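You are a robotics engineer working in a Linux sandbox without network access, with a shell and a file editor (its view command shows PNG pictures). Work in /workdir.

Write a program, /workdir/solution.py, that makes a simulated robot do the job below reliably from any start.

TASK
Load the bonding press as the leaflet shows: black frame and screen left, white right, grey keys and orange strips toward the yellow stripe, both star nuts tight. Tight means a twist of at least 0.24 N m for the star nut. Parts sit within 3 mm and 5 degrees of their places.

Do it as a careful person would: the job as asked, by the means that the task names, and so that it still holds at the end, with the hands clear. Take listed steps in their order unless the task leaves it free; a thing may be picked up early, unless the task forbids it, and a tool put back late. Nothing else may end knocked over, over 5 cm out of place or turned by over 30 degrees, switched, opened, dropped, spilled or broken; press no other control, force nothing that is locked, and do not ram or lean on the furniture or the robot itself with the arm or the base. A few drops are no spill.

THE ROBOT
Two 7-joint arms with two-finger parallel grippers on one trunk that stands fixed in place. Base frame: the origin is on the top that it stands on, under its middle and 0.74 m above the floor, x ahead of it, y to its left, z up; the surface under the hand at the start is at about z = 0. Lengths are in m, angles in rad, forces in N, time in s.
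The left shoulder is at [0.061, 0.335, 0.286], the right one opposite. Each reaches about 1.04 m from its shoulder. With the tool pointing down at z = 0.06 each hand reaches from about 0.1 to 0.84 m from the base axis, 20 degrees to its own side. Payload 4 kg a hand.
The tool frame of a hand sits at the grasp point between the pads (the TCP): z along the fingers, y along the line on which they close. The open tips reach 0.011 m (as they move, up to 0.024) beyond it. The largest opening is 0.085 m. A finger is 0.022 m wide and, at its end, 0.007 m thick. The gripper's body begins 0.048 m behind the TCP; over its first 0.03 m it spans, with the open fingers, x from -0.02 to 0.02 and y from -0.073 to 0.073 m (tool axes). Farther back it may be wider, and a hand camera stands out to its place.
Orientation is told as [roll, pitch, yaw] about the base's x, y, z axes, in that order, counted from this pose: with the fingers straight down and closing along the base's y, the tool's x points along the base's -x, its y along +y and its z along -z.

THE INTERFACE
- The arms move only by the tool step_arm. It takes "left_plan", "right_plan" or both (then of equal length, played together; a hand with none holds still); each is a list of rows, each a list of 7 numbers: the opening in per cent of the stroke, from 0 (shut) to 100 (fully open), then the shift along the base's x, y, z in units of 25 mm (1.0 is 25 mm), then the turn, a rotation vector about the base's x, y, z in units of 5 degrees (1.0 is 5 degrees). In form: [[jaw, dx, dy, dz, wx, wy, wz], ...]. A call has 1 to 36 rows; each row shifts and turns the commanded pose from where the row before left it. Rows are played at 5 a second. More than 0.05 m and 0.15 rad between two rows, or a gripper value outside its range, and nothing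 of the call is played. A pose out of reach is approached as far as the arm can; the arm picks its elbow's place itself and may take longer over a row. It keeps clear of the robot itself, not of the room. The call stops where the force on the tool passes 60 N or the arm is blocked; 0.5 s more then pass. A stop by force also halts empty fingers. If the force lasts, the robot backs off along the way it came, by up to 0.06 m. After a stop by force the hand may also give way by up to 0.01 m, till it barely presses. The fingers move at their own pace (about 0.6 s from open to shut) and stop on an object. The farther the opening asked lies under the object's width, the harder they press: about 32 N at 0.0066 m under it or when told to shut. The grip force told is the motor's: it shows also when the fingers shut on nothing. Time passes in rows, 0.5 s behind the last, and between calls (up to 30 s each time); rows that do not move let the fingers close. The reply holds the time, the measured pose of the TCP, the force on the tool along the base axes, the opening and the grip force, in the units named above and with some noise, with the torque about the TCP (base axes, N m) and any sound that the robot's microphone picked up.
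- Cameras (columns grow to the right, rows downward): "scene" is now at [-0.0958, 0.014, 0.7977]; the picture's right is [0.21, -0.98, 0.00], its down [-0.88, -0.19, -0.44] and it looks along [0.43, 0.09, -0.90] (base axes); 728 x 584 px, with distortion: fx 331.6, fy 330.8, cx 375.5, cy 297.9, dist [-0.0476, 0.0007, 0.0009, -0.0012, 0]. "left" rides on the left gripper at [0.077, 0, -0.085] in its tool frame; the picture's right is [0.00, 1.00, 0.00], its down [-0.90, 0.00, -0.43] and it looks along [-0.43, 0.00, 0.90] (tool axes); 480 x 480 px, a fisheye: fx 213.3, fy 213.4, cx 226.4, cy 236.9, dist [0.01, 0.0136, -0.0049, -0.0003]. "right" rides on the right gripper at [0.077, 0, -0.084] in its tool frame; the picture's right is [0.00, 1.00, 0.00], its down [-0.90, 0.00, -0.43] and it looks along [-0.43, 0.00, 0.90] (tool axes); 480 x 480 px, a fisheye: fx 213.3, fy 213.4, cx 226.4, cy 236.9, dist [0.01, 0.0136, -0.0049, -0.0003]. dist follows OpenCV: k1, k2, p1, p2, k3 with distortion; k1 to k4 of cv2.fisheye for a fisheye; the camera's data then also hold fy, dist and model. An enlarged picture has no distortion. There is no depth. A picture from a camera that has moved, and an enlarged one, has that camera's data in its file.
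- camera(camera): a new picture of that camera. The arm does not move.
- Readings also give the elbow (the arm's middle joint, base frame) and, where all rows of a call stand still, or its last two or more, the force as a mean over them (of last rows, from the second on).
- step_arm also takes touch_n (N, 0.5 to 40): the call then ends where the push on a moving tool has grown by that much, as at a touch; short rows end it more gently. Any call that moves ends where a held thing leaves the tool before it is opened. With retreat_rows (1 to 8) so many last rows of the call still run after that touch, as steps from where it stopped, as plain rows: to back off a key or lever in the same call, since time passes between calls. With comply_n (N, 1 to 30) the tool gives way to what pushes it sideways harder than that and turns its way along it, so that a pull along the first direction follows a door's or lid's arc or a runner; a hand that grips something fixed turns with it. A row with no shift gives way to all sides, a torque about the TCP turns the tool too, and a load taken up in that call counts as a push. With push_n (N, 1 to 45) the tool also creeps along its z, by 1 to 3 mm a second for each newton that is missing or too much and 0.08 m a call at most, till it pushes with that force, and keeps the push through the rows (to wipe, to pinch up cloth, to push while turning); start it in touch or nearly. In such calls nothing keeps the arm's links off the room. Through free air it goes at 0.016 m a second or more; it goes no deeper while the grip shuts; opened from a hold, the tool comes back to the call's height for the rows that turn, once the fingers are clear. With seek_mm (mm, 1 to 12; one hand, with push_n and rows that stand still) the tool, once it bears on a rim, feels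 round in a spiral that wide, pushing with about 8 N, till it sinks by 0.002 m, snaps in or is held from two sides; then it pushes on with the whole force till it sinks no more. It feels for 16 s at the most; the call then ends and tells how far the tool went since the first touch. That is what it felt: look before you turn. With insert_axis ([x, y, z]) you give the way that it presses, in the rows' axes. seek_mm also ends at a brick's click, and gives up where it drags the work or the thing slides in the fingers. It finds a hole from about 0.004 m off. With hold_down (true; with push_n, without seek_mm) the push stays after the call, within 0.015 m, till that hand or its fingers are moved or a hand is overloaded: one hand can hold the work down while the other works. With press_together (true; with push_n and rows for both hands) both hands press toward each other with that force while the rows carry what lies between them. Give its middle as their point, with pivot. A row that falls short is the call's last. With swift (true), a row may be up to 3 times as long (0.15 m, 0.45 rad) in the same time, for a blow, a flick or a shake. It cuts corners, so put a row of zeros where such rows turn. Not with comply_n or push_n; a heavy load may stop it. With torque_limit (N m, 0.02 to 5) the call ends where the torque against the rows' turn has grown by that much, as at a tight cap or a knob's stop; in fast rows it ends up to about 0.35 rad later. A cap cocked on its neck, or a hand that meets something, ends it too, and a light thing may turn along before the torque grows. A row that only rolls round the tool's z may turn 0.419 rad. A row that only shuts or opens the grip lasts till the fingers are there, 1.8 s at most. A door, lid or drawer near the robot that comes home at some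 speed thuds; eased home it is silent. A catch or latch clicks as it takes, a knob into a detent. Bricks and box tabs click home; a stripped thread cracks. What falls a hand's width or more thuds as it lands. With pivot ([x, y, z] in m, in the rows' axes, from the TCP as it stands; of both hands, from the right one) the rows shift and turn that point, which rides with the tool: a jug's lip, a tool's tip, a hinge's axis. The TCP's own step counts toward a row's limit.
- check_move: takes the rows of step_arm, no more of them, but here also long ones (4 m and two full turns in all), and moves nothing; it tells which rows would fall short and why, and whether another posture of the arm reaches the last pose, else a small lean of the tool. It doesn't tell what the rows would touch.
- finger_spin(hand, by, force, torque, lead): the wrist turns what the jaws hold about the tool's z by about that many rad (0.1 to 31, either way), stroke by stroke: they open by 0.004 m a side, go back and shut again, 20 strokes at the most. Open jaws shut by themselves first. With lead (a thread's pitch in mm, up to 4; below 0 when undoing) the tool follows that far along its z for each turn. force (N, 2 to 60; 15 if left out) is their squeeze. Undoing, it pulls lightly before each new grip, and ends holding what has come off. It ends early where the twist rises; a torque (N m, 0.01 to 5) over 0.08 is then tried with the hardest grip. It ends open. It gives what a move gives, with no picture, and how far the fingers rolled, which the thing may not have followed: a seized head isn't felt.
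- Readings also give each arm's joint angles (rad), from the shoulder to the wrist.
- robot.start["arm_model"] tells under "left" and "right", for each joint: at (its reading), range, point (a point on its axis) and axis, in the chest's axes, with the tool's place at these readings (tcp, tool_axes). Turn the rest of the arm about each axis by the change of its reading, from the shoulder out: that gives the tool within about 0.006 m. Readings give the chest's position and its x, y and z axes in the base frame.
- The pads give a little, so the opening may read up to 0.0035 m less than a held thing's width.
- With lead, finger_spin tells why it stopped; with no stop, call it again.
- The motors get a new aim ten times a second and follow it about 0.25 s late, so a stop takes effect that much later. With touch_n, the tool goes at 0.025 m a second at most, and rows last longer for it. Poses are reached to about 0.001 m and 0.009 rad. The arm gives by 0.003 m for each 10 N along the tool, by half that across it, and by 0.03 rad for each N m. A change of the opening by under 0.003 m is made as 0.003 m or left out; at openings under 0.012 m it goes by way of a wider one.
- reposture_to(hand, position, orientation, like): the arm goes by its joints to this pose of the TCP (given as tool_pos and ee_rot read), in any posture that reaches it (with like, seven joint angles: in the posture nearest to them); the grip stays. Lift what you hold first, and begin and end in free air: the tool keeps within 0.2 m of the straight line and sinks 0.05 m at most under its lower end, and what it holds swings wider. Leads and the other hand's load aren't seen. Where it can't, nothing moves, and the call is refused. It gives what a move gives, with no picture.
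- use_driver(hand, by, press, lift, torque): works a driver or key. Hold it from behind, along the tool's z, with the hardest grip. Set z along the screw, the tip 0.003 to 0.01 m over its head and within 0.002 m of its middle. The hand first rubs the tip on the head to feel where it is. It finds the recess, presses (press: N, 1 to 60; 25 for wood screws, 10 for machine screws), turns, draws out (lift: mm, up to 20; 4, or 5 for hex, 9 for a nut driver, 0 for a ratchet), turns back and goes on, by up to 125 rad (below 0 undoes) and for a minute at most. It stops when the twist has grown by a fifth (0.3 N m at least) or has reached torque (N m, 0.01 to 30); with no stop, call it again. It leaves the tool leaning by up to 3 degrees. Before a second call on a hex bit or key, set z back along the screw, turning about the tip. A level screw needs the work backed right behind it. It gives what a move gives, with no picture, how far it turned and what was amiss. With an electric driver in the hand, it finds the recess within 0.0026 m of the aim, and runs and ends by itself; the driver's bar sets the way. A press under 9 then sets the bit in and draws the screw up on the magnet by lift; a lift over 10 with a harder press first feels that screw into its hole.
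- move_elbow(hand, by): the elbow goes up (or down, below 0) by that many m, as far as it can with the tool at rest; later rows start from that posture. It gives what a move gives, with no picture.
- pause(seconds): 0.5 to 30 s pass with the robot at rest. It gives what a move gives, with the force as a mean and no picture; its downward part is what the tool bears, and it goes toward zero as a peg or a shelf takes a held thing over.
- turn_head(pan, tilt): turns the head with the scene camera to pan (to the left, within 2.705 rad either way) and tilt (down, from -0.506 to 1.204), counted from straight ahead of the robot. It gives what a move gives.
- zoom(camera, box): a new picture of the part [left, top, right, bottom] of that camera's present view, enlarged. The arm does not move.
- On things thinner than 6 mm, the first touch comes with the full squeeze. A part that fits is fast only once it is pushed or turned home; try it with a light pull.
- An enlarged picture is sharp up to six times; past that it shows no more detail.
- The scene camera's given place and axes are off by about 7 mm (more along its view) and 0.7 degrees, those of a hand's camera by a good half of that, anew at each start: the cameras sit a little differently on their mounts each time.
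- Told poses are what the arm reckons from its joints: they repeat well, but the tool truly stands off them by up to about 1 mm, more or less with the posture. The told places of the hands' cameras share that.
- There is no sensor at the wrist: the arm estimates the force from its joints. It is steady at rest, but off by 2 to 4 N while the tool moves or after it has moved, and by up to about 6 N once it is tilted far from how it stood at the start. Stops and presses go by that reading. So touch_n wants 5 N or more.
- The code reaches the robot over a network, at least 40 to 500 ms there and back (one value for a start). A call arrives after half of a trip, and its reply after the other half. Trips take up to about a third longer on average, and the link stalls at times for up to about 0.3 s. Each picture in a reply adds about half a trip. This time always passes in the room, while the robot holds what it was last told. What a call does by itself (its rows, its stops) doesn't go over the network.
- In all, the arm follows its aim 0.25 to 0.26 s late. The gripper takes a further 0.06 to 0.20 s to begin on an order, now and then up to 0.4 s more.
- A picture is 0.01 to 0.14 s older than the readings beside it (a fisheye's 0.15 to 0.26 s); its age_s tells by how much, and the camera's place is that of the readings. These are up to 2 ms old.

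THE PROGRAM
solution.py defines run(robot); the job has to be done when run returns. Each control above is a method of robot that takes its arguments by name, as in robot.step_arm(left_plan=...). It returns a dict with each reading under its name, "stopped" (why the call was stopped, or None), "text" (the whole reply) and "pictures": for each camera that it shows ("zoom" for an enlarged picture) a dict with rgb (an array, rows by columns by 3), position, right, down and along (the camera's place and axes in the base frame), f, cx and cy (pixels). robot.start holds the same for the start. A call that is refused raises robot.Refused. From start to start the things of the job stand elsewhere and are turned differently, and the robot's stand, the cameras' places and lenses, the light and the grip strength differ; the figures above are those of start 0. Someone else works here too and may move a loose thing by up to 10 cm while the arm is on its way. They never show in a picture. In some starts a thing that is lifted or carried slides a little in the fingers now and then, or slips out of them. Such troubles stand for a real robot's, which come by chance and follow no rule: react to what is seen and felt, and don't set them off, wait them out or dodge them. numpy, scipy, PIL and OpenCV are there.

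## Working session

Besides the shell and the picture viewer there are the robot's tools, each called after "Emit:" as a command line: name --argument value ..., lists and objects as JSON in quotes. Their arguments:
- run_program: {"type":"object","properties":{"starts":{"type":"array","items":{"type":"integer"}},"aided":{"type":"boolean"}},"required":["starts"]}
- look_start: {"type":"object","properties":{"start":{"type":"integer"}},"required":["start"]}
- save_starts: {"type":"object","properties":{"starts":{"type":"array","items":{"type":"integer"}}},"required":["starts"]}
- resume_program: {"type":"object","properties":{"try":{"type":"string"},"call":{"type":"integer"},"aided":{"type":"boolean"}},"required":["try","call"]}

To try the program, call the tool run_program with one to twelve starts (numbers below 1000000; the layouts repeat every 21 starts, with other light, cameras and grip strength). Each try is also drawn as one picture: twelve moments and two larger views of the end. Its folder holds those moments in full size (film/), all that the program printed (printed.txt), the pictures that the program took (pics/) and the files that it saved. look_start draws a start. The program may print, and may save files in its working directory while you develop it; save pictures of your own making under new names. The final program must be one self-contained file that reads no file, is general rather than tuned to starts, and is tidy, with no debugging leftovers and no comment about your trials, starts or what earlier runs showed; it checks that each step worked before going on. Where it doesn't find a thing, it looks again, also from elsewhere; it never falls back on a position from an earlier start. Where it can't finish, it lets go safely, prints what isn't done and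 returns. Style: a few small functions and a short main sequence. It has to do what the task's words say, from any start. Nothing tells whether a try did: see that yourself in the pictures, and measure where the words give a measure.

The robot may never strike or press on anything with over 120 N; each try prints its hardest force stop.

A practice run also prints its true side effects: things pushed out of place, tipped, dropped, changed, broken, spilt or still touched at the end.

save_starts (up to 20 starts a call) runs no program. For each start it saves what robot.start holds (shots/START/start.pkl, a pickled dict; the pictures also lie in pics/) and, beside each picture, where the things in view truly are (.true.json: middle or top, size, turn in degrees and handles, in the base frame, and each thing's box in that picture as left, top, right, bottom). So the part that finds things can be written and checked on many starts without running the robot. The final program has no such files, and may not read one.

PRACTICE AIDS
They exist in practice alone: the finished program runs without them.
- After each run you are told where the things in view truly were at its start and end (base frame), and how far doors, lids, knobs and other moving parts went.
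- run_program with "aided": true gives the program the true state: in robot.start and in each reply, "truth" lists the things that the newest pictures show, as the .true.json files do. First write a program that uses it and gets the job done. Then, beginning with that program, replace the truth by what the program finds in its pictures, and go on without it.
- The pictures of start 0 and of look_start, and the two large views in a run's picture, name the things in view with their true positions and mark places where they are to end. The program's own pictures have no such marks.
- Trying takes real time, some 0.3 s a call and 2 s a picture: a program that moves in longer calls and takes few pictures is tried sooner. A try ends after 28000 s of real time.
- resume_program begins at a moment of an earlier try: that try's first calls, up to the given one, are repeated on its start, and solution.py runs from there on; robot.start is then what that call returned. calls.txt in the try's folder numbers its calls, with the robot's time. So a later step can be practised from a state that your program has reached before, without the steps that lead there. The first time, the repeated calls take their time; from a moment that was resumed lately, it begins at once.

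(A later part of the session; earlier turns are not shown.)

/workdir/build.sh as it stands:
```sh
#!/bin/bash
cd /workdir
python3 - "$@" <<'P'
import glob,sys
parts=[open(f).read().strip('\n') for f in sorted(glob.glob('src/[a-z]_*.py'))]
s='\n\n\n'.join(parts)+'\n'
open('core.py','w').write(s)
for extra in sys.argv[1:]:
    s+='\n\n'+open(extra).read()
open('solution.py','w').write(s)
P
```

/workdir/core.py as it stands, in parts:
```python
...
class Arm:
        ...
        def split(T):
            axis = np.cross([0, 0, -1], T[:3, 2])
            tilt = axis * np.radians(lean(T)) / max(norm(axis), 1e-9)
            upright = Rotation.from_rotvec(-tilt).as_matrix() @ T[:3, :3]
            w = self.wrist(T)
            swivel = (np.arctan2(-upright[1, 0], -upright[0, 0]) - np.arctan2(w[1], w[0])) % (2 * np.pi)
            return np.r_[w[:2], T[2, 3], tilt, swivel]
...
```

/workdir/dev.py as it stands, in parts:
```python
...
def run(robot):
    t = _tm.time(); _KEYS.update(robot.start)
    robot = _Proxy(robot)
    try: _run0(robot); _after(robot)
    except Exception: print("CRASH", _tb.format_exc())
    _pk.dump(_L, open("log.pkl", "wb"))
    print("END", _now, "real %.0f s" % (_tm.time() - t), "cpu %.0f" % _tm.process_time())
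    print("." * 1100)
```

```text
 [604] look_at <nut [257.76  27.8   70.44  88.01   0.    -0.01]> -> view q=0.90/1 #151 truth ?
 [606] sight -> [257.8  150.68  -0.12   0.24   0.01  -0.  ] q=0.86/1 #151
 [606] inspect -> seated truth ? lies [-0.56 -0.49  0.56 27.77 -0.02 -0.01]
The press is loaded and both nuts are tight.
END [1231.0, 608] real 613 s cpu 47
............................................................................................................................................................................................................................................................................................................................................................................................................................................................................................................................................................................................................................................................................................................................................................................................................................................................................................................................................................................................................................................................................................................................................

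start 59: the program ran to its end; ended at 1499 s after 659 calls; force stops 0; side effects: none; picture: runs/041_start59/film.png
truly, at the start (base frame, m): alignment mould middle [0.178, 0.583, 0.014], turned -34.0 degrees; black phone frame middle [0.264, 0.35, 0.017], turned -90.0 degrees; black front screen middle [0.409, 0.444, 0.016], turned 90.0 degrees; silicone pad middle [0.211, -0.054, 0.017], turned -99.0 degrees; pressure block middle [0.392, -0.072, 0.01], turned -85.0 degrees; alignment mould middle [0.32, -0.353, 0.014], turned 127.0 degrees; white phone frame middle [0.263, 0.444, 0.017], turned 90.0 degrees; white front screen middle [0.41, 0.35, 0.016], turned -90.0 degrees; silicone pad middle [0.196, -0.147, 0.017], turned -99.0 degrees; pressure block middle [0.397, -0.153, 0.01], turned -90.0 degrees; bridge bar middle [0.367, 0.118, 0.006], turned -92.0 degrees; star nut middle [0.298, 0.546, 0.01], turned 148.0 degrees; star nut middle [0.447, -0.235, 0.01], turned -171.0 degrees; sealed ampelvo carton middle [0.611, 0.46, 0.051], turned -91.0 degrees; sealed ampelvo carton middle [0.619, 0.59, 0.051], turned -88.0 degrees; ribbed screen rest middle [0.334, 0.397, 0.007], turned -90.0 degrees
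truly, at the end (base frame, m): alignment mould middle [0.258, 0.202, 0.03], turned -90.0 degrees; black phone frame middle [0.258, 0.202, 0.027], turned -90.0 degrees; black front screen middle [0.258, 0.202, 0.031], turned -90.0 degrees; silicone pad middle [0.258, 0.202, 0.035], turned -90.0 degrees; pressure block middle [0.258, 0.202, 0.048], turned -90.0 degrees; alignment mould middle [0.258, 0.098, 0.03], turned -90.0 degrees; white phone frame middle [0.258, 0.098, 0.027], turned -90.0 degrees; white front screen middle [0.258, 0.098, 0.031], turned -90.0 degrees; silicone pad middle [0.259, 0.098, 0.035], turned -90.0 degrees; pressure block middle [0.259, 0.098, 0.048], turned -90.0 degrees; bridge bar middle [0.258, 0.15, 0.064], turned -90.0 degrees; star nut middle [0.258, 0.272, 0.08], turned 57.0 degrees; star nut middle [0.258, 0.028, 0.08], turned 172.0 degrees; ribbed screen rest middle [0.334, 0.397, 0.007], turned -90.0 degrees; sealed cragfil carton middle [0.617, -0.285, 0.052], turned -92.0 degrees; sealed ampelvo carton middle [0.619, 0.59, 0.051], turned -88.0 degrees
-0.12    0.55 -179.67], [view, view]] q=0.52/60 #162
 [636] sight -> [257.8  150.28  -0.11   0.13   0.     0.01] q=0.74/1 #162
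 [638] bear_down -> True short -0.3
 [638] set_in -> True
   SPIN [1288.5, 639] 16.057 6 [0.2583, 0.0282, 0.106] [1.555, 0.592, 0.721, 1.93, -0.527, 0.831, -2.997] [-0.17, -0.28, 0.19] None
   SPIN [1348.3, 640] 12.566 5 [0.2583, 0.0281, 0.1046] [1.515, 0.583, 0.681, 1.934, -0.527, 0.822, -2.993] [-0.25, -0.38, 0.11] None
   SPIN [1409.3, 641] 12.566 5 [0.2578, 0.0274, 0.1032] [1.52, 0.581, 0.677, 1.943, -0.522, 0.805, -2.99] [-0.43, -0.12, 0.06] None
   SPIN [1472.3, 642] 6.685 7 [0.2576, 0.028, 0.1049] [1.098, 0.513, 0.065, 1.916, -0.073, 0.726, -0.934] [-0.3, -0.3, 0.15] the twist at the wrist rose to the torque asked for
      jaws 0: width 35.4 squeeze 32.6 z 105.0 F [-1.7, 0.1, 0.0] tq before 0.14
      jaws 48: width 47.9 squeeze 0.1 z 104.8 F [-1.5, 0.3, -1.3] tq before 0.44
 [650] resists -> True q=0.59/10 #165 truth ? [21.7, 21.8, 21.8, 21.7]
      jaws 42: width 42.2 squeeze 0.0 z 104.8 F [-1.5, 0.3, -1.4] tq before 0.17
 [655] look_at <nut [257.25  28.12  69.06  81.85   0.01  -0.01]> -> view q=0.74/2 #166 truth ?
 [657] sight -> [257.74 150.45  -0.61   0.02  -0.01   0.  ] q=0.76/1 #166
 [657] inspect -> seated truth ? lies [-0.52  0.08 -0.33 21.83  0.01 -0.01]
The press is loaded and both nuts are tight.
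END [1498.7, 659] real 757 s cpu 70
............................................................................................................................................................................................................................................................................................................................................................................................................................................................................................................................................................................................................................................................................................................................................................................................................................................................................................................................................................................................................................................................................................................................................

start 60: the program ran to its end; ended at 562 s after 337 calls; force stops 0; side effects: none; picture: runs/041_start60/film.png
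truly, at the start (base frame, m): alignment mould middle [0.29, 0.359, 0.014], turned -7.0 degrees; black phone frame middle [0.163, 0.094, 0.017], turned -92.0 degrees; black front screen middle [0.313, 0.182, 0.016], turned 88.0 degrees; silicone pad middle [0.226, -0.357, 0.017], turned -108.0 degrees; pressure block middle [0.388, -0.344, 0.01], turned 86.0 degrees; alignment mould middle [0.278, -0.64, 0.014], turned 37.0 degrees; white phone frame middle [0.167, 0.188, 0.017], turned 88.0 degrees; white front screen middle [0.309, 0.089, 0.016], turned -92.0 degrees; silicone pad middle [0.196, -0.447, 0.017], turned -108.0 degrees; pressure block middle [0.418, -0.479, 0.01], turned -179.0 degrees; bridge bar middle [0.385, -0.126, 0.006], turned -82.0 degrees; star nut middle [0.431, 0.179, 0.01], turned 154.0 degrees; star nut middle [0.469, -0.616, 0.01], turned 97.0 degrees; sealed cragfil carton middle [0.621, -0.455, 0.052], turned -89.0 degrees; press leaflet middle [0.599, -0.142, 0.133], turned -90.0 degrees; ribbed mat rest middle [0.211, -0.402, 0.007], turned -108.0 degrees
truly, at the end (base frame, m): alignment mould middle [0.258, -0.098, 0.03], turned -90.0 degrees; black phone frame middle [0.258, -0.098, 0.027], turned -90.0 degrees; black front screen middle [0.258, -0.098, 0.031], turned -90.0 degrees; silicone pad middle [0.233, -0.309, 0.018], turned -115.0 degrees; pressure block middle [0.388, -0.344, 0.01], turned 86.0 degrees; alignment mould middle [0.258, -0.202, 0.03], turned 90.0 degrees; white phone frame middle [0.258, -0.202, 0.027], turned -90.0 degrees; white front screen middle [0.258, -0.202, 0.031], turned -90.0 degrees; silicone pad middle [0.196, -0.447, 0.017], turned -108.0 degrees; pressure block middle [0.418, -0.479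, 0.01], turned -179.0 degrees; bridge bar middle [0.385, -0.126, 0.006], turned -82.0 degrees; star nut middle [0.431, 0.179, 0.01], turned 154.0 degrees; star nut middle [0.469, -0.616, 0.01], turned 97.0 degrees; ribbed mat rest middle [0.211, -0.402, 0.007], turned -108.0 degrees; sealed cragfil carton middle [0.617, -0.585, 0.052], turned -92.0 degrees; sealed cragfil carton middle [0.623, -0.71, 0.052], turned -88.0 degrees
REFUSED reposture_to it found no way there; nothing moved
 [325] approach -> missed
 [325] route <pad [ 233.66 -308.81   19.53  155.44    0.51   -6.46]> -> <left cost 31 grip [18.    0.   19.13  0.   -0.    0.  ] to [  0.  52.  33. 180.]>
   REFUSED reposture_to it found no way there; nothing moved
 [326] approach -> missed
 [326] route <pad [ 233.66 -308.81   19.53  155.44    0.51   -6.46]> -> <left cost 43 grip [18.    0.   19.13  0.   -0.    0.  ] to [  0.  52.  33. 180.]>
   REFUSED reposture_to it found no way there; nothing moved
 [327] approach -> missed
 [327] route <pad [ 233.66 -308.81   19.53  155.44    0.51   -6.46]> -> <left cost 55 grip [18.    0.   19.13  0.   -0.    0.  ] to [  0.  52.  33. 180.]>
   REFUSED reposture_to it found no way there; nothing moved
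 [328] approach -> missed
 [328] route <pad [ 233.66 -308.81   19.53  155.44    0.51   -6.46]> -> <left cost 67 grip [18.    0.   19.13  0.   -0.    0.  ] to [  0.  52.  33. 180.]>
   REFUSED reposture_to it found no way there; nothing moved
 [329] approach -> missed
 [329] route <pad [ 233.66 -308.81   19.53  155.44    0.51   -6.46]> -> <right cost 79 grip [-20.95   0.    21.71   0.   -20.     0.  ] to [  0.  52.  33. 180.]>
Stopped: the left arm can't get out of the way. Not done: pad (left), pad (right), block (left), block (right), bar (across), nut (left), nut (right)
END [561.4, 332] real 328 s cpu 35
............................................................................................................................................................................................................................................................................................................................................................................................................................................................................................................................................................................................................................................................................................................................................................................................................................................................................................................................................................................................................................................................................................................................................

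start 61: the program ran to its end; ended at 1438 s after 669 calls; force stops 0; side effects: none; picture: runs/041_start61/film.png
truly, at the start (base frame, m): alignment mould middle [0.312, 0.442, 0.014], turned 52.0 degrees; black phone frame middle [0.26, 0.161, 0.017], turned -81.0 degrees; black front screen middle [0.39, 0.276, 0.016], turned 99.0 degrees; silicone pad middle [0.248, -0.292, 0.017], turned -88.0 degrees; pressure block middle [0.365, -0.36, 0.01], turned 177.0 degrees; alignment mould middle [0.198, -0.527, 0.014], turned 74.0 degrees; white phone frame middle [0.245, 0.254, 0.017], turned 99.0 degrees; white front screen middle [0.404, 0.183, 0.016], turned -81.0 degrees; silicone pad middle [0.252, -0.386, 0.017], turned -88.0 degrees; pressure block middle [0.473, -0.435, 0.01], turned -14.0 degrees; bridge bar middle [0.38, -0.131, 0.006], turned -101.0 degrees; star nut middle [0.458, 0.371, 0.01], turned 130.0 degrees; star nut middle [0.07, -0.193, 0.01], turned 162.0 degrees; press leaflet middle [0.607, -0.034, 0.133], turned -95.0 degrees; sealed cragfil carton middle [0.621, -0.355, 0.052], turned -89.0 degrees; sealed ampelvo carton middle [0.611, 0.26, 0.051], turned -91.0 degrees
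truly, at the end (base frame, m): alignment mould middle [0.258, 0.002, 0.03], turned -90.0 degrees; black phone frame middle [0.258, 0.002, 0.027], turned -90.0 degrees; black front screen middle [0.259, 0.002, 0.031], turned -90.0 degrees; silicone pad middle [0.258, 0.002, 0.035], turned -90.0 degrees; pressure block middle [0.258, 0.002, 0.048], turned -90.0 degrees; alignment mould middle [0.258, -0.102, 0.03], turned 90.0 degrees; white phone frame middle [0.258, -0.102, 0.027], turned -90.0 degrees; white front screen middle [0.258, -0.102, 0.031], turned -90.0 degrees; silicone pad middle [0.258, -0.102, 0.035], turned -90.0 degrees; pressure block middle [0.258, -0.101, 0.048], turned 90.0 degrees; bridge bar middle [0.257, -0.05, 0.064], turned -90.0 degrees; star nut middle [0.258, 0.072, 0.08], turned 55.0 degrees; star nut middle [0.258, -0.172, 0.08], turned 113.0 degrees; ribbed mat rest middle [0.25, -0.339, 0.007], turned -88.0 degrees; ribbed screen rest middle [0.322, 0.218, 0.007], turned -81.0 degrees; sealed cragfil carton middle [0.617, -0.485, 0.052], turned -92.0 degrees
0.05   0.48  -0.38  -0.     0.01] q=0.72/1 #158
 [644] bear_down -> True short -0.1
 [644] set_in -> True
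   SPIN [1273.2, 645] 13.963 5 [0.2574, -0.1724, 0.1063] [0.749, 0.942, -0.909, 1.414, 0.787, 1.18, 2.78] [0.1, -0.19, 0.02] None
   SPIN [1332.8, 646] 12.566 5 [0.2577, -0.1723, 0.1044] [0.719, 0.967, -0.965, 1.421, 0.827, 1.192, 2.759] [0.16, -0.12, -0.01] None
   SPIN [1401.2, 647] 11.432 6 [0.2585, -0.1718, 0.1033] [0.88, 0.833, -0.588, 1.429, 0.511, 1.04, 1.234] [0.2, -0.44, -0.02] the twist at the wrist rose to the torque asked for
      jaws 0: width 34.4 squeeze 37.4 z 103.3 F [-4.2, 0.4, 1.1] tq before -0.06
      jaws 48: width 48.0 squeeze 0.0 z 102.9 F [-1.0, -1.1, 1.1] tq before 0.45
      jaws 0: width 35.3 squeeze 36.9 z 103.3 F [-4.0, 1.3, 0.8] tq before -0.06
      jaws 48: width 48.0 squeeze 0.1 z 103.3 F [-2.1, -1.3, 0.6] tq before 0.29
 [660] resists -> True q=0.76/15 #162 truth ? [33.0, 33.1, 33.1, 33.1, 23.5, 23.5, 23.5, 22.7, 22.8, 22.7, 22.7]
      jaws 42: width 41.8 squeeze 0.1 z 103.3 F [-2.2, -1.4, 0.5] tq before -0.09
 [665] look_at <nut [ 258.   -172.42   69.87   82.73    0.      0.01]> -> view q=0.88/1 #163 truth ?
 [667] sight -> [258.38 -50.01   0.45  -0.38   0.     0.01] q=0.73/1 #163
 [667] inspect -> seated truth ? lies [ 0.43 -0.   -0.55 23.11  0.01 -0.01]
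The press is loaded and both nuts are tight.
END [1437.6, 669] real 686 s cpu 48
............................................................................................................................................................................................................................................................................................................................................................................................................................................................................................................................................................................................................................................................................................................................................................................................................................................................................................................................................................................................................................................................................................................................................

start 63: the program ran to its end; ended at 1403 s after 602 calls; force stops 0; side effects: none; picture: runs/041_start63/film.png
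truly, at the start (base frame, m): alignment mould middle [0.072, 0.583, 0.014], turned 100.0 degrees; black phone frame middle [0.237, 0.364, 0.017], turned -95.0 degrees; black front screen middle [0.39, 0.445, 0.016], turned 85.0 degrees; silicone pad middle [0.218, -0.08, 0.017], turned -102.0 degrees; pressure block middle [0.385, -0.071, 0.01], turned -94.0 degrees; alignment mould middle [0.236, -0.382, 0.014], turned -115.0 degrees; white phone frame middle [0.244, 0.458, 0.017], turned 85.0 degrees; white front screen middle [0.382, 0.352, 0.016], turned -95.0 degrees; silicone pad middle [0.198, -0.171, 0.017], turned -102.0 degrees; pressure block middle [0.393, -0.174, 0.01], turned -106.0 degrees; bridge bar middle [0.417, 0.146, 0.006], turned -85.0 degrees; star nut middle [0.337, 0.56, 0.01], turned 124.0 degrees; star nut middle [0.329, -0.259, 0.01], turned 152.0 degrees; press leaflet middle [0.573, 0.162, 0.133], turned -92.0 degrees; ribbed screen rest middle [0.31, 0.405, 0.007], turned -95.0 degrees; ribbed mat rest middle [0.208, -0.125, 0.007], turned -102.0 degrees
truly, at the end (base frame, m): alignment mould middle [0.258, 0.202, 0.03], turned 90.0 degrees; black phone frame middle [0.258, 0.202, 0.027], turned -90.0 degrees; black front screen middle [0.257, 0.202, 0.031], turned -90.0 degrees; silicone pad middle [0.258, 0.203, 0.035], turned -90.0 degrees; pressure block middle [0.257, 0.203, 0.048], turned -90.0 degrees; alignment mould middle [0.258, 0.098, 0.03], turned -90.0 degrees; white phone frame middle [0.258, 0.098, 0.027], turned -90.0 degrees; white front screen middle [0.258, 0.098, 0.031], turned -90.0 degrees; silicone pad middle [0.259, 0.098, 0.035], turned -90.0 degrees; pressure block middle [0.259, 0.098, 0.048],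 turned -90.0 degrees; bridge bar middle [0.259, 0.15, 0.064], turned -90.0 degrees; star nut middle [0.258, 0.272, 0.08], turned 56.0 degrees; star nut middle [0.258, 0.028, 0.08], turned 178.0 degrees; ribbed screen rest middle [0.31, 0.405, 0.007], turned -95.0 degrees; ribbed mat rest middle [0.208, -0.125, 0.007], turned -102.0 degrees; sealed ampelvo carton middle [0.619, 0.59, 0.051], turned -88.0 degrees
> [259.11 150.83   0.2   -0.32   0.01  -0.01] q=0.70/1 #144
 [580] in_hand -> [[   0.49   -0.72   28.71 -119.77    0.33  179.13], [view, view]] q=0.83/1 #146
 [580] sight -> [259.43 151.16   0.18  -0.21   0.01  -0.01] q=0.70/1 #146
 [582] bear_down -> True short 0.6
 [582] set_in -> True
   SPIN [1246.7, 583] 13.963 5 [0.2575, 0.028, 0.105] [1.52, 0.567, 0.656, 1.946, -0.487, 0.787, -3.028] [-0.25, 0.1, 0.09] None
   SPIN [1306.7, 584] 12.566 5 [0.258, 0.0284, 0.1032] [1.553, 0.585, 0.693, 1.941, -0.499, 0.798, -3.021] [-0.03, -0.07, 0.0] None
   SPIN [1374.5, 585] 11.449 6 [0.259, 0.0278, 0.1018] [1.222, 0.522, 0.223, 1.927, -0.169, 0.719, -1.655] [-0.09, -0.05, 0.09] the twist at the wrist rose to the torque asked for
      jaws 0: width 34.4 squeeze 30.6 z 102.0 F [-3.0, 0.6, -1.9] tq before 0.08
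      jaws 48: width 48.4 squeeze 0.1 z 101.8 F [-2.8, -0.8, 0.6] tq before 0.44
 [593] resists -> True q=0.79/10 #149 truth ? [31.0, 31.0, 31.0, 31.0, 28.1, 28.1, 28.1, 28.0, 28.0]
      jaws 42: width 42.5 squeeze 0.0 z 101.8 F [-3.0, -0.6, 0.6] tq before 0.0
 [598] look_at <nut [258.26  28.46  70.35  88.11   0.01  -0.02]> -> view q=0.88/1 #150 truth ?
 [600] sight -> [258.96 151.25  -0.03  -0.18   0.    -0.  ] q=0.80/1 #150
 [600] inspect -> seated truth ? lies [-0.3  -0.39  0.38 28.29 -0.01 -0.01]
The press is loaded and both nuts are tight.
END [1402.8, 602] real 665 s cpu 47
............................................................................................................................................................................................................................................................................................................................................................................................................................................................................................................................................................................................................................................................................................................................................................................................................................................................................................................................................................................................................................................................................................................................................

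start 64: the program ran to its end; ended at 1575 s after 758 calls; force stops 0; side effects: none; picture: runs/041_start64/film.png
truly, at the start (base frame, m): alignment mould middle [0.201, 0.632, 0.014], turned -123.0 degrees; black phone frame middle [0.19, 0.382, 0.017], turned -85.0 degrees; black front screen middle [0.327, 0.489, 0.016], turned 95.0 degrees; silicone pad middle [0.176, -0.038, 0.017], turned -86.0 degrees; pressure block middle [0.355, -0.056, 0.01], turned -102.0 degrees; alignment mould middle [0.222, -0.328, 0.014], turned -114.0 degrees; white phone frame middle [0.182, 0.475, 0.017], turned 95.0 degrees; white front screen middle [0.336, 0.395, 0.016], turned -85.0 degrees; silicone pad middle [0.183, -0.131, 0.017], turned -86.0 degrees; pressure block middle [0.373, -0.182, 0.01], turned -100.0 degrees; bridge bar middle [0.363, 0.168, 0.006], turned -92.0 degrees; star nut middle [0.453, 0.5, 0.01], turned -30.0 degrees; star nut middle [0.48, -0.158, 0.01], turned -73.0 degrees; press leaflet middle [0.583, 0.127, 0.133], turned -90.0 degrees; ribbed mat rest middle [0.18, -0.084, 0.007], turned -86.0 degrees; sealed ampelvo carton middle [0.611, 0.46, 0.051], turned -92.0 degrees
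truly, at the end (base frame, m): alignment mould middle [0.258, 0.202, 0.03], turned 90.0 degrees; black phone frame middle [0.258, 0.202, 0.027], turned -90.0 degrees; black front screen middle [0.257, 0.202, 0.031], turned -90.0 degrees; silicone pad middle [0.257, 0.201, 0.035], turned -90.0 degrees; pressure block middle [0.257, 0.202, 0.048], turned -90.0 degrees; alignment mould middle [0.258, 0.098, 0.03], turned -90.0 degrees; white phone frame middle [0.258, 0.098, 0.027], turned -90.0 degrees; white front screen middle [0.258, 0.098, 0.031], turned -90.0 degrees; silicone pad middle [0.259, 0.099, 0.035], turned -90.0 degrees; pressure block middle [0.259, 0.098, 0.048], turned -90.0 degrees; bridge bar middle [0.258, 0.151, 0.064], turned -90.0 degrees; star nut middle [0.258, 0.272, 0.08], turned -58.0 degrees; star nut middle [0.258, 0.028, 0.08], turned -59.0 degrees; ribbed screen rest middle [0.256, 0.435, 0.007], turned -85.0 degrees; sealed cragfil carton middle [0.617, -0.285, 0.052], turned -93.0 degrees; sealed ampelvo carton middle [0.619, 0.59, 0.051], turned -88.0 degrees
.81   0.01  -0.14  -0.     0.01] q=0.81/1 #176
 [736] in_hand -> [[  -0.05   -0.47   29.32    0.18    0.45 -179.94], [view, view]] q=0.75/2 #178
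 [736] sight -> [257.75 150.73   0.41  -0.3   -0.     0.  ] q=0.83/1 #178
 [738] bear_down -> True short -0.4
 [738] set_in -> True
   SPIN [1426.3, 739] 16.057 6 [0.258, 0.0279, 0.1039] [1.513, 0.578, 0.663, 1.936, -0.504, 0.808, -3.007] [-0.52, -0.02, -0.06] None
   SPIN [1486.0, 740] 12.566 5 [0.258, 0.0278, 0.1007] [1.515, 0.583, 0.668, 1.948, -0.527, 0.794, -2.988] [-0.33, 0.11, 0.12] None
   SPIN [1549.5, 741] 9.809 6 [0.2581, 0.0282, 0.0996] [1.026, 0.525, -0.026, 1.918, -0.016, 0.709, -0.73] [-0.26, 0.1, -0.03] the twist at the wrist rose to the torque asked for
      jaws 0: width 34.9 squeeze 23.7 z 99.8 F [1.1, 0.1, 1.1] tq before 0.19
      jaws 48: width 47.9 squeeze 0.0 z 99.7 F [-0.5, 1.1, -0.3] tq before 0.33
 [749] resists -> True q=0.73/10 #181 truth ? [31.6, 31.7, 31.7, 31.7, 31.7, 30.7, 30.7, 30.8, 30.7, 30.8]
      jaws 42: width 42.1 squeeze 0.0 z 99.7 F [-0.4, 0.7, -0.4] tq before 0.12
 [754] look_at <nut [257.08  28.38  70.01  90.88   0.    -0.01]> -> view q=0.74/2 #182 truth ?
 [756] sight -> [257.99 151.41  -0.28  -0.14   0.     0.01] q=0.81/1 #182
 [756] inspect -> seated truth ? lies [ -0.62  -0.62   0.3  -28.98  -0.01  -0.  ]
The press is loaded and both nuts are tight.
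END [1574.5, 758] real 765 s cpu 60
............................................................................................................................................................................................................................................................................................................................................................................................................................................................................................................................................................................................................................................................................................................................................................................................................................................................................................................................................................................................................................................................................................................................................

start 65: the program ran to its end; ended at 1284 s after 619 calls; force stops 0; side effects: none; picture: runs/041_start65/film.png
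truly, at the start (base frame, m): alignment mould middle [0.229, 0.351, 0.014], turned -108.0 degrees; black phone frame middle [0.197, 0.068, 0.017], turned -78.0 degrees; black front screen middle [0.321, 0.19, 0.016], turned 102.0 degrees; silicone pad middle [0.192, -0.35, 0.017], turned -81.0 degrees; pressure block middle [0.392, -0.355, 0.01], turned -92.0 degrees; alignment mould middle [0.106, -0.602, 0.014], turned -124.0 degrees; white phone frame middle [0.178, 0.16, 0.017], turned 102.0 degrees; white front screen middle [0.34, 0.098, 0.016], turned -78.0 degrees; silicone pad middle [0.207, -0.443, 0.017], turned -81.0 degrees; pressure block middle [0.373, -0.69, 0.01], turned -8.0 degrees; bridge bar middle [0.414, -0.15, 0.006], turned -84.0 degrees; star nut middle [0.448, 0.265, 0.01], turned 83.0 degrees; star nut middle [0.259, -0.557, 0.01], turned 41.0 degrees; press leaflet middle [0.589, -0.156, 0.133], turned -87.0 degrees; sealed cragfil carton middle [0.621, -0.455, 0.052], turned -89.0 degrees; sealed cragfil carton middle [0.617, -0.585, 0.052], turned -92.0 degrees
truly, at the end (base frame, m): alignment mould middle [0.258, -0.098, 0.03], turned -90.0 degrees; black phone frame middle [0.259, -0.098, 0.027], turned -90.0 degrees; black front screen middle [0.259, -0.098, 0.031], turned -90.0 degrees; silicone pad middle [0.259, -0.098, 0.035], turned -90.0 degrees; pressure block middle [0.259, -0.098, 0.047], turned -90.0 degrees; alignment mould middle [0.258, -0.202, 0.03], turned -90.0 degrees; white phone frame middle [0.258, -0.201, 0.027], turned -90.0 degrees; white front screen middle [0.258, -0.201, 0.031], turned -90.0 degrees; silicone pad middle [0.258, -0.201, 0.035], turned -90.0 degrees; pressure block middle [0.258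, -0.201, 0.048], turned 90.0 degrees; bridge bar middle [0.259, -0.15, 0.064], turned -90.0 degrees; star nut middle [0.258, -0.028, 0.08], turned -5.0 degrees; star nut middle [0.258, -0.272, 0.08], turned 57.0 degrees; ribbed screen rest middle [0.256, 0.128, 0.007], turned -78.0 degrees; sealed cragfil carton middle [0.617, -0.585, 0.052], turned -92.0 degrees; sealed ampelvo carton middle [0.619, 0.29, 0.051], turned -88.0 degrees
71    1.05   -0.34    0.     -0.  ] q=0.74/1 #152
 [597] in_hand -> [[ -0.37   0.08  29.86 179.59  -0.14 179.83], [view, view]] q=0.77/2 #154
 [597] sight -> [ 258.2  -149.91    1.08   -0.29    0.     -0.01] q=0.67/1 #154
 [599] bear_down -> True short -0.4
 [599] set_in -> True
   SPIN [1132.6, 600] 14.661 6 [0.258, -0.2721, 0.1064] [0.993, 1.038, -0.679, 0.997, 0.613, 1.274, 2.621] [-0.02, -0.06, 0.02] None
   SPIN [1192.6, 601] 12.741 5 [0.258, -0.272, 0.1044] [0.956, 1.061, -0.77, 1.009, 0.684, 1.283, 2.756] [-0.05, 0.23, 0.16] None
   SPIN [1259.2, 602] 10.542 6 [0.258, -0.2722, 0.1029] [1.136, 0.956, -0.26, 1.028, 0.222, 1.164, 0.421] [0.21, 0.17, 0.15] the twist at the wrist rose to the torque asked for
      jaws 0: width 34.7 squeeze 41.9 z 102.8 F [1.4, -0.3, -1.4] tq before -0.02
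      jaws 48: width 47.9 squeeze 0.1 z 102.8 F [-0.1, -0.4, -0.4] tq before 0.58
 [610] resists -> True q=0.76/10 #157 truth ? [31.1, 31.1, 31.1, 31.1, 26.7, 26.7, 26.7, 26.7]
      jaws 42: width 42.0 squeeze 0.0 z 102.7 F [-0.1, -0.2, -0.2] tq before 0.01
 [615] look_at <nut [ 257.95 -271.9    70.65  146.75    0.01    0.01]> -> view q=0.85/2 #158 truth ?
 [617] sight -> [ 258.57 -149.65    1.07   -0.3    -0.     -0.01] q=0.74/1 #158
 [617] inspect -> seated truth ? lies [ 0.04  0.13 -0.43 27.05  0.01 -0.01]
The press is loaded and both nuts are tight.
END [1283.7, 619] real 638 s cpu 51
............................................................................................................................................................................................................................................................................................................................................................................................................................................................................................................................................................................................................................................................................................................................................................................................................................................................................................................................................................................................................................................................................................................................................

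start 66: the program ran to its end; ended at 1454 s after 636 calls; force stops 0; side effects: none; picture: runs/041_start66/film.png
truly, at the start (base frame, m): alignment mould middle [0.34, 0.68, 0.014], turned 84.0 degrees; black phone frame middle [0.234, 0.361, 0.017], turned -81.0 degrees; black front screen middle [0.364, 0.476, 0.016], turned 99.0 degrees; silicone pad middle [0.19, -0.053, 0.017], turned -116.0 degrees; pressure block middle [0.408, -0.293, 0.01], turned -119.0 degrees; alignment mould middle [0.244, -0.351, 0.014], turned 60.0 degrees; white phone frame middle [0.22, 0.454, 0.017], turned 99.0 degrees; white front screen middle [0.379, 0.383, 0.016], turned -81.0 degrees; silicone pad middle [0.15, -0.138, 0.017], turned -116.0 degrees; pressure block middle [0.457, -0.145, 0.01], turned -90.0 degrees; bridge bar middle [0.403, 0.137, 0.006], turned -76.0 degrees; star nut middle [0.361, 0.581, 0.01], turned 135.0 degrees; star nut middle [0.428, -0.046, 0.01], turned 99.0 degrees; press leaflet middle [0.564, 0.153, 0.133], turned -89.0 degrees; ribbed mat rest middle [0.17, -0.095, 0.007], turned -116.0 degrees; ribbed screen rest middle [0.296, 0.418, 0.007], turned -81.0 degrees
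truly, at the end (base frame, m): alignment mould middle [0.258, 0.202, 0.03], turned 90.0 degrees; black phone frame middle [0.258, 0.202, 0.027], turned -90.0 degrees; black front screen middle [0.258, 0.201, 0.031], turned -90.0 degrees; silicone pad middle [0.258, 0.202, 0.035], turned -90.0 degrees; pressure block middle [0.259, 0.098, 0.048], turned -90.0 degrees; alignment mould middle [0.258, 0.098, 0.03], turned 90.0 degrees; white phone frame middle [0.258, 0.098, 0.027], turned -90.0 degrees; white front screen middle [0.258, 0.098, 0.031], turned -90.0 degrees; silicone pad middle [0.258, 0.097, 0.035], turned -90.0 degrees; pressure block middle [0.258, 0.202, 0.048], turned -90.0 degrees; bridge bar middle [0.258, 0.151, 0.064], turned -90.0 degrees; star nut middle [0.258, 0.272, 0.08], turned 61.0 degrees; star nut middle [0.258, 0.028, 0.08], turned 117.0 degrees; ribbed screen rest middle [0.296, 0.418, 0.007], turned -81.0 degrees; sealed cragfil carton middle [0.617, -0.285, 0.052], turned -92.0 degrees; sealed ampelvo carton middle [0.619, 0.59, 0.051], turned -88.0 degrees
#153
 [609] sight -> [257.39 151.27   0.3    0.24   0.     0.01] q=0.85/1 #153
 [614] in_hand -> [[ -0.13  -0.1   29.24 -51.33   0.72 179.82], [view, view]] q=0.87/1 #155
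 [614] sight -> [257.37 151.14   0.33   0.2   -0.     0.  ] q=0.89/1 #155
 [616] bear_down -> True short 0.2
 [616] set_in -> True
   SPIN [1301.6, 617] 15.184 6 [0.2575, 0.0273, 0.1048] [1.578, 0.6, 0.747, 1.934, -0.541, 0.836, -3.005] [-0.07, -0.2, 0.15] None
   SPIN [1362.8, 618] 12.566 5 [0.2578, 0.0285, 0.1024] [1.557, 0.599, 0.723, 1.934, -0.538, 0.826, -3.014] [0.0, -0.21, 0.17] None
   SPIN [1427.7, 619] 10.105 6 [0.2583, 0.0286, 0.1005] [0.909, 0.543, -0.208, 1.902, 0.148, 0.73, -0.386] [0.06, -0.08, 0.11] the twist at the wrist rose to the torque asked for
      jaws 0: width 35.2 squeeze 25.9 z 101.0 F [-0.4, 0.8, -0.5] tq before 0.16
      jaws 48: width 47.5 squeeze 0.1 z 100.9 F [0.3, 0.5, -0.5] tq before 0.8
 [627] resists -> True q=0.76/10 #158 truth ? [31.7, 31.7, 31.7, 31.7, 27.0, 27.0, 27.0]
      jaws 42: width 41.5 squeeze 0.1 z 100.8 F [0.3, 0.4, -0.8] tq before 0.25
 [632] look_at <nut [257.56  27.96  70.39  87.1    0.01  -0.01]> -> view q=0.87/1 #159 truth ?
 [634] sight -> [257.59 151.03   0.13   0.21   0.01   0.01] q=0.80/1 #159
 [634] inspect -> seated truth ? lies [-0.49 -0.65  0.29 26.89 -0.01 -0.03]
The press is loaded and both nuts are tight.
END [1454.1, 636] real 703 s cpu 55
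............................................................................................................................................................................................................................................................................................................................................................................................................................................................................................................................................................................................................................................................................................................................................................................................................................................................................................................................................................................................................................................................................................................................................
```

```bash
cd /workdir && sed -i 's/print("." \* 1100)/print(("=" * 128 + "\\n") * 20)/' dev.py && grep -v '^$' runs/041_start60/printed.txt | awk '/== pad 1/,/END/' | grep -v "sight" | cut -c1-260 | head -36; sed -n 312,340p runs/041_start60/calls.txt | tr '\n' ';'
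```

```text
== pad 1 at call [512.2, 302]
 [302] route <pad [ 225.5  -357.69   14.37  161.6     0.05   -0.01]> -> <left cost 16 grip [ 0.    0.   19.13  0.   -0.    0.  ] to [  0.  52.  33. 180.]>
 [307] look_at <pad [ 225.26 -357.04   14.63  161.64    0.01   -0.  ]> -> view q=0.94/1 #83 truth ?
 [310] look_at <pad [ 225.14 -356.82   14.6   161.66    0.04   -0.01]> -> view q=1.00/1 #84 truth ?
 [310] approach -> there
      jaws 53: width 56.7 squeeze 14.7 z 33.6 F [-1.4, 1.2, 1.7] tq before -0.06
 [314] grasp -> True
   STOP [538.9, 316] step_arm stopped in row 5 (left hand): the held thing left the tool; the commanded pose is now the measured one
 [316] set_in -> False
      jaws 65: width 64.8 squeeze 0.1 z 120.1 F [1.0, -0.9, 0.5] tq before 0.17
 [324] detect left pad -> [<pad [ 233.66 -308.81   19.53  155.44    0.51   -6.46]>] q=0.90/42 #86
 [324] search pad -> <pad [ 233.66 -308.81   19.53  155.44    0.51   -6.46]>
 [324] route <pad [ 233.66 -308.81   19.53  155.44    0.51   -6.46]> -> <left cost 19 grip [18.    0.   19.13  0.   -0.    0.  ] to [  0.  52.  33. 180.]>
   REFUSED reposture_to it found no way there; nothing moved
 [325] approach -> missed
 [325] route <pad [ 233.66 -308.81   19.53  155.44    0.51   -6.46]> -> <left cost 31 grip [18.    0.   19.13  0.   -0.    0.  ] to [  0.  52.  33. 180.]>
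   REFUSED reposture_to it found no way there; nothing moved
 [326] approach -> missed
 [326] route <pad [ 233.66 -308.81   19.53  155.44    0.51   -6.46]> -> <left cost 43 grip [18.    0.   19.13  0.   -0.    0.  ] to [  0.  52.  33. 180.]>
   REFUSED reposture_to it found no way there; nothing moved
 [327] approach -> missed
 [327] route <pad [ 233.66 -308.81   19.53  155.44    0.51   -6.46]> -> <left cost 55 grip [18.    0.   19.13  0.   -0.    0.  ] to [  0.  52.  33. 180.]>
   REFUSED reposture_to it found no way there; nothing moved
 [328] approach -> missed
 [328] route <pad [ 233.66 -308.81   19.53  155.44    0.51   -6.46]> -> <left cost 67 grip [18.    0.   19.13  0.   -0.    0.  ] to [  0.  52.  33. 180.]>
   REFUSED reposture_to it found no way there; nothing moved
 [329] approach -> missed
 [329] route <pad [ 233.66 -308.81   19.53  155.44    0.51   -6.46]> -> <right cost 79 grip [-20.95   0.    21.71   0.   -20.     0.  ] to [  0.  52.  33. 180.]>
Stopped: the left arm can't get out of the way. Not done: pad (left), pad (right), block (left), block (right), bar (across), nut (left), nut (right)
END [561.4, 332] real 328 s cpu 35
312 532.3 s step_arm;313 533.5 s step_arm;314 535.1 s step_arm;315 537.3 s step_arm;316 538.9 s step_arm;317 540.5 s step_arm;318 542.5 s step_arm;319 543.7 s step_arm;320 544.9 s step_arm;321 546.2 s pause;322 546.4 s camera;323 548.6 s pause;324 548.9 s zoom;325 550.8 s step_arm;326 552.3 s step_arm;327 553.9 s step_arm;328 555.7 s step_arm;329 557.6 s step_arm;330 559.5 s step_arm;331 560.4 s step_arm;332 561.4 s step_arm;
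```

View /workdir/runs/041_start60/film.png

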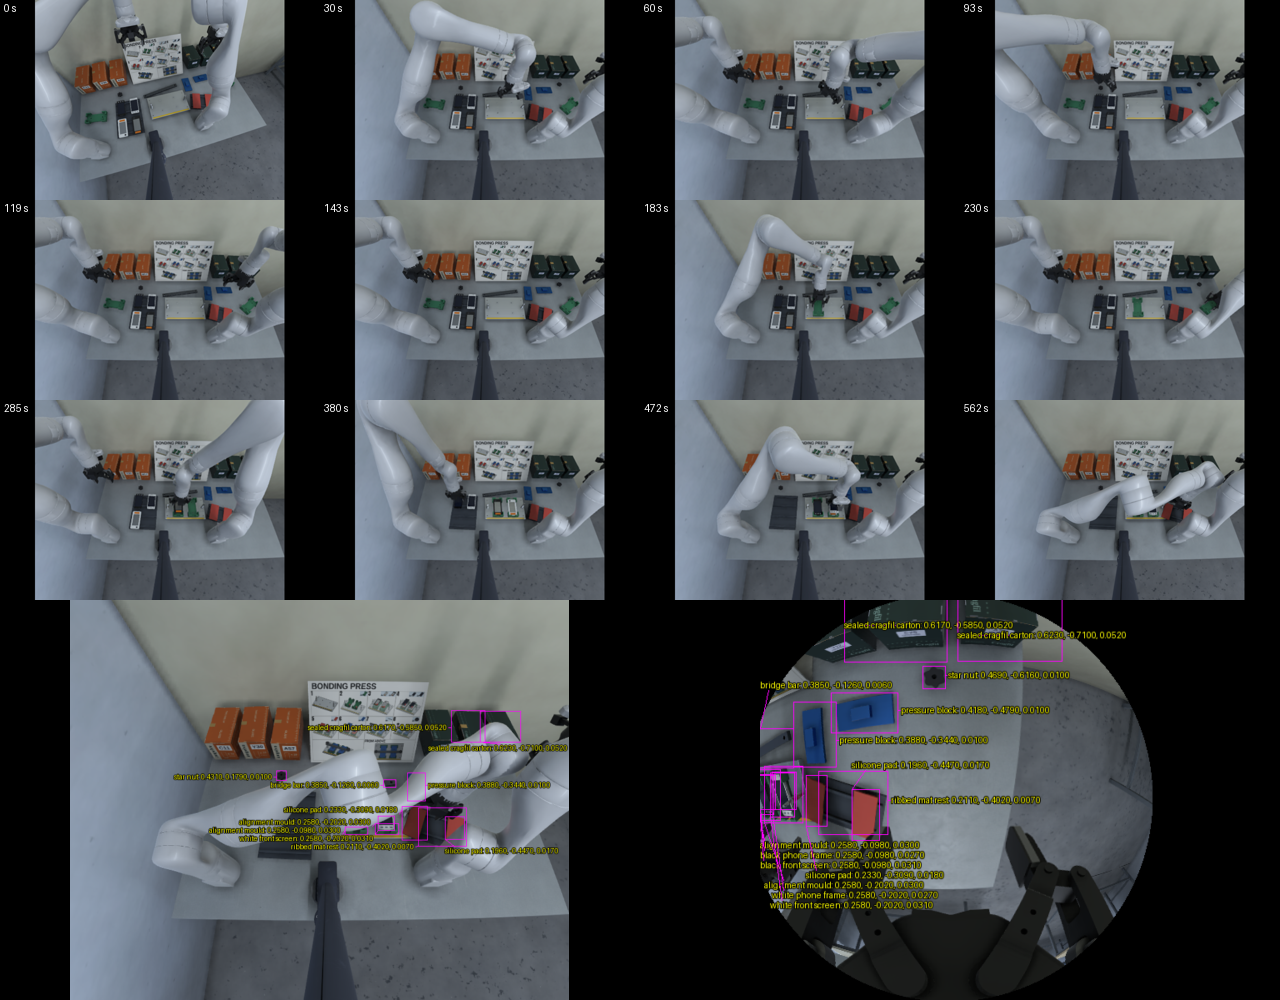

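```bash
cd /workdir && cat > x_st.py <<'E'
def _run0(robot):
    def say(t, r): print(t, r["left_tool_pos"], r["left_ee_rot"], r["left_joint angles"], r["left_elbow"], r["stopped"], "|", " ".join(l for l in r["text"].split("\n") if "left_" not in l and "right_" not in l)[:300])
    print(robot.start["arm_model"]["left"]["range"] if "arm_model" in robot.start else "")
    say("now", robot.pause(seconds=.5))
    say("down", robot.step_arm(left_plan=[[90, 0, 0, -1, 0, 0, 0]] * 3))
    say("back", robot.step_arm(left_plan=[[90, 0, 1, 0, 0, 0, 0]] * 3))
    say("back", robot.step_arm(left_plan=[[90, 0, 1, 0, 0, 0, 0]] * 3))
    say("elbow", robot.move_elbow(hand="left", by=.2))
    say("back", robot.step_arm(left_plan=[[90, 0, 1, 0, 0, 0, 0]] * 3))
E
./build.sh dev.py x_st.py
```

```text
(no output)
```

Emit:
resume_program --try "041_start60" --call 324 --aided true

```text
start 60: the program ran to its end; ended at 557 s after 6 calls; force stops 0; side effects: none; picture: runs/042_start60/film.png
truly, at the start (base frame, m): alignment mould middle [0.29, 0.359, 0.014], turned -7.0 degrees; black phone frame middle [0.163, 0.094, 0.017], turned -92.0 degrees; black front screen middle [0.313, 0.182, 0.016], turned 88.0 degrees; silicone pad middle [0.226, -0.357, 0.017], turned -108.0 degrees; pressure block middle [0.388, -0.344, 0.01], turned 86.0 degrees; alignment mould middle [0.278, -0.64, 0.014], turned 37.0 degrees; white phone frame middle [0.167, 0.188, 0.017], turned 88.0 degrees; white front screen middle [0.309, 0.089, 0.016], turned -92.0 degrees; silicone pad middle [0.196, -0.447, 0.017], turned -108.0 degrees; pressure block middle [0.418, -0.479, 0.01], turned -179.0 degrees; bridge bar middle [0.385, -0.126, 0.006], turned -82.0 degrees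; star nut middle [0.431, 0.179, 0.01], turned 154.0 degrees; star nut middle [0.469, -0.616, 0.01], turned 97.0 degrees; sealed cragfil carton middle [0.621, -0.455, 0.052], turned -89.0 degrees; press leaflet middle [0.599, -0.142, 0.133], turned -90.0 degrees; ribbed mat rest middle [0.211, -0.402, 0.007], turned -108.0 degrees
truly, at the end (base frame, m): alignment mould middle [0.258, -0.098, 0.03], turned -90.0 degrees; black phone frame middle [0.258, -0.098, 0.027], turned -90.0 degrees; black front screen middle [0.258, -0.098, 0.031], turned -90.0 degrees; silicone pad middle [0.233, -0.309, 0.018], turned -115.0 degrees; pressure block middle [0.388, -0.344, 0.01], turned 86.0 degrees; alignment mould middle [0.258, -0.202, 0.03], turned 90.0 degrees; white phone frame middle [0.258, -0.202, 0.027], turned -90.0 degrees; white front screen middle [0.258, -0.202, 0.031], turned -90.0 degrees; silicone pad middle [0.196, -0.447, 0.017], turned -108.0 degrees; pressure block middle [0.418, -0.479, 0.01], turned -179.0 degrees; bridge bar middle [0.385, -0.126, 0.006], turned -82.0 degrees; star nut middle [0.431, 0.179, 0.01], turned 154.0 degrees; star nut middle [0.469, -0.616, 0.01], turned 97.0 degrees; ribbed screen rest middle [0.235, 0.139, 0.007], turned -92.0 degrees; ribbed mat rest middle [0.211, -0.402, 0.007], turned -108.0 degrees; sealed cragfil carton middle [0.617, -0.585, 0.052], turned -92.0 degrees
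===============================================
================================================================================================================================
================================================================================================================================
================================================================================================================================
================================================================================================================================
================================================================================================================================
================================================================================================================================
================================================================================================================================
================================================================================================================================
================================================================================================================================
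================================================================================================================================
================================================================================================================================
================================================================================================================================
================================================================================================================================
================================================================================================================================
================================================================================================================================
================================================================================================================================
================================================================================================================================
================================================================================================================================
================================================================================================================================
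```

```bash
cd /workdir && grep -v '^$\|^====' runs/042_start60/printed.txt | cut -c1-520
```

```text
[[-3.05433, 3.05433], [-2.19911, 2.19911], [-3.05433, 3.05433], [0.03491, 2.53073], [-3.05433, 3.05433], [-2.04204, 2.04204], [-3.05433, 3.05433]]
now [0.2403, -0.2446, 0.2094] [0.002, -0.001, 2.935] [1.515, 0.813, 0.585, 1.025, -0.421, 1.408, -0.812] [0.0838, 0.0229, 0.5721] None | time_s: 550.3 chest position: [-0.0001, -0.0001, 0.2858] chest axes: [[1.0, 0.0, 0.0], [0.0, 1.0, 0.0], [0.0, 0.0, 1.0]] head pan, tilt: [-0.002, 1.101]
down [0.2399, -0.2438, 0.1345] [0.002, -0.003, 2.935] [1.529, 0.88, 0.574, 1.154, -0.464, 1.232, -0.768] [0.0799, 0.004, 0.5511] None | time_s: 551.6 left joints allow a turn about the tool's z of: [4.538, -2.618] chest position: [-0.0001, -0.0001, 0.2858] chest axes: [[1.0, 0.0, 0.0], [0.0, 1.0, 0.0], [0.0, 0.0, 1.0]] head pan, tilt: [-0.002, 1.101]
back [0.2402, -0.1694, 0.1349] [0.005, -0.002, 2.935] [1.55, 0.726, 0.574, 1.473, -0.429, 1.066, -0.675] [0.0719, 0.048, 0.5978] None | time_s: 553.0 left joints allow a turn about the tool's z of: [4.887, -2.618] chest position: [-0.0001, -0.0001, 0.2858] chest axes: [[1.0, 0.0, 0.0], [0.0, 1.0, 0.0], [0.0, 0.0, 1.0]] head pan, tilt: [-0.002, 1.101]
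back [0.2391, -0.0944, 0.1343] [0.005, -0.002, 2.935] [1.562, 0.595, 0.602, 1.737, -0.412, 0.935, -0.585] [0.0689, 0.091, 0.632] None | time_s: 554.4 left joints allow a turn about the tool's z of: [5.061, -2.443] chest position: [-0.0001, -0.0001, 0.2858] chest axes: [[1.0, 0.0, 0.0], [0.0, 1.0, 0.0], [0.0, 0.0, 1.0]] head pan, tilt: [-0.002, 1.101]
elbow [0.2394, -0.0942, 0.1339] [0.002, -0.003, 2.936] [1.496, 0.579, 0.497, 1.731, -0.339, 0.92, -0.653] [0.083, 0.098, 0.636] None | time_s: 555.7 left hand out of reach, approached as far as the arm can: row 1 chest position: [-0.0001, -0.0001, 0.2858] chest axes: [[1.0, 0.0, 0.0], [0.0, 1.0, 0.0], [0.0, 0.0, 1.0]] head pan, tilt: [-0.002, 1.101]
back [0.2402, -0.0189, 0.1343] [0.003, -0.003, 2.936] [1.457, 0.45, 0.504, 1.962, -0.304, 0.803, -0.578] [0.087, 0.1461, 0.6627] None | time_s: 557.1 left joints allow a turn about the tool's z of: [5.061, -2.967] chest position: [-0.0001, -0.0001, 0.2858] chest axes: [[1.0, 0.0, 0.0], [0.0, 1.0, 0.0], [0.0, 0.0, 1.0]] head pan, tilt: [-0.002, 1.101]
END [557.1, 6] real 2 s cpu 0
```

```bash
cd /workdir && sed -i 's/print(("=" \* 128 + "\\n") \* 20)/print("=" * 2000)/' dev.py && cat > x_st.py <<'E'
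def _run0(robot):
    def say(t, r): print(t, r["left_tool_pos"], r["left_ee_rot"], r["left_joint angles"], r["left_elbow"], r["stopped"], "|", " ".join(l for l in r["text"].split("\n") if "left_" not in l and "right_" not in l and "chest" not in l)[:300])
    say("start", robot.start)
    say("up", robot.step_arm(left_plan=[[90, 0, 0, .5, 0, 0, 0]] * 3))
    say("back", robot.step_arm(left_plan=[[90, 0, 1, 0, 0, 0, 0]] * 3))
    say("back", robot.step_arm(left_plan=[[90, 0, 1, 0, 0, 0, 0]] * 3))
    say("back", robot.step_arm(left_plan=[[90, 0, 1, 0, 0, 0, 0]] * 3))
E
./build.sh dev.py x_st.py
```

```text
(no output)
```

Emit:
resume_program --try "041_start60" --call 325 --aided true

```text
start 60: the program ran to its end; ended at 557 s after 4 calls; force stops 0; side effects: none; picture: runs/043_start60/film.png
truly, at the start (base frame, m): alignment mould middle [0.29, 0.359, 0.014], turned -7.0 degrees; black phone frame middle [0.163, 0.094, 0.017], turned -92.0 degrees; black front screen middle [0.313, 0.182, 0.016], turned 88.0 degrees; silicone pad middle [0.226, -0.357, 0.017], turned -108.0 degrees; pressure block middle [0.388, -0.344, 0.01], turned 86.0 degrees; alignment mould middle [0.278, -0.64, 0.014], turned 37.0 degrees; white phone frame middle [0.167, 0.188, 0.017], turned 88.0 degrees; white front screen middle [0.309, 0.089, 0.016], turned -92.0 degrees; silicone pad middle [0.196, -0.447, 0.017], turned -108.0 degrees; pressure block middle [0.418, -0.479, 0.01], turned -179.0 degrees; bridge bar middle [0.385, -0.126, 0.006], turned -82.0 degrees; star nut middle [0.431, 0.179, 0.01], turned 154.0 degrees; star nut middle [0.469, -0.616, 0.01], turned 97.0 degrees; sealed cragfil carton middle [0.621, -0.455, 0.052], turned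 -89.0 degrees; press leaflet middle [0.599, -0.142, 0.133], turned -90.0 degrees; ribbed mat rest middle [0.211, -0.402, 0.007], turned -108.0 degrees
truly, at the end (base frame, m): alignment mould middle [0.258, -0.098, 0.03], turned -90.0 degrees; black phone frame middle [0.258, -0.098, 0.027], turned -90.0 degrees; black front screen middle [0.258, -0.098, 0.031], turned -90.0 degrees; silicone pad middle [0.233, -0.309, 0.018], turned -115.0 degrees; pressure block middle [0.388, -0.344, 0.01], turned 86.0 degrees; alignment mould middle [0.258, -0.202, 0.03], turned 90.0 degrees; white phone frame middle [0.258, -0.202, 0.027], turned -90.0 degrees; white front screen middle [0.258, -0.202, 0.031], turned -90.0 degrees; silicone pad middle [0.196, -0.447, 0.017], turned -108.0 degrees; pressure block middle [0.418, -0.479, 0.01], turned -179.0 degrees; bridge bar middle [0.385, -0.126, 0.006], turned -82.0 degrees; star nut middle [0.431, 0.179, 0.01], turned 154.0 degrees; star nut middle [0.469, -0.616, 0.01], turned 97.0 degrees; ribbed screen rest middle [0.235, 0.139, 0.007], turned -92.0 degrees; ribbed mat rest middle [0.211, -0.402, 0.007], turned -108.0 degrees; sealed cragfil carton middle [0.617, -0.585, 0.052], turned -92.0 degrees
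 0.1414] [-0.103, 0.009, 2.732] [1.628, 0.71, 0.578, 1.485, -0.316, 1.119, -0.597] [0.0499, 0.0531, 0.602] None | time_s: 555.2 left joints allow a turn about the tool's z of: [4.712, -1.745] head pan, tilt: [-0.002, 1.101]
back [0.2179, -0.0723, 0.1406] [-0.105, 0.009, 2.732] [1.656, 0.578, 0.611, 1.754, -0.283, 0.981, -0.538] [0.047, 0.0982, 0.636] None | time_s: 556.6 left joints allow a turn about the tool's z of: [4.887, -1.92] head pan, tilt: [-0.002, 1.101]
END [556.6, 4] real 1 s cpu 0
=============================================================================================================================================================================================================================================================================================================================================================================================================================================================================================================================================================================================================================================================================================================================================================================================================================================================================================================================================================================================================================================================================================================================================================================================================================================================================================================================================================================================================================================================================================================================================================================================================================================================================================================================================================================================================================================================================================================================================================================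===================================================================================================
```

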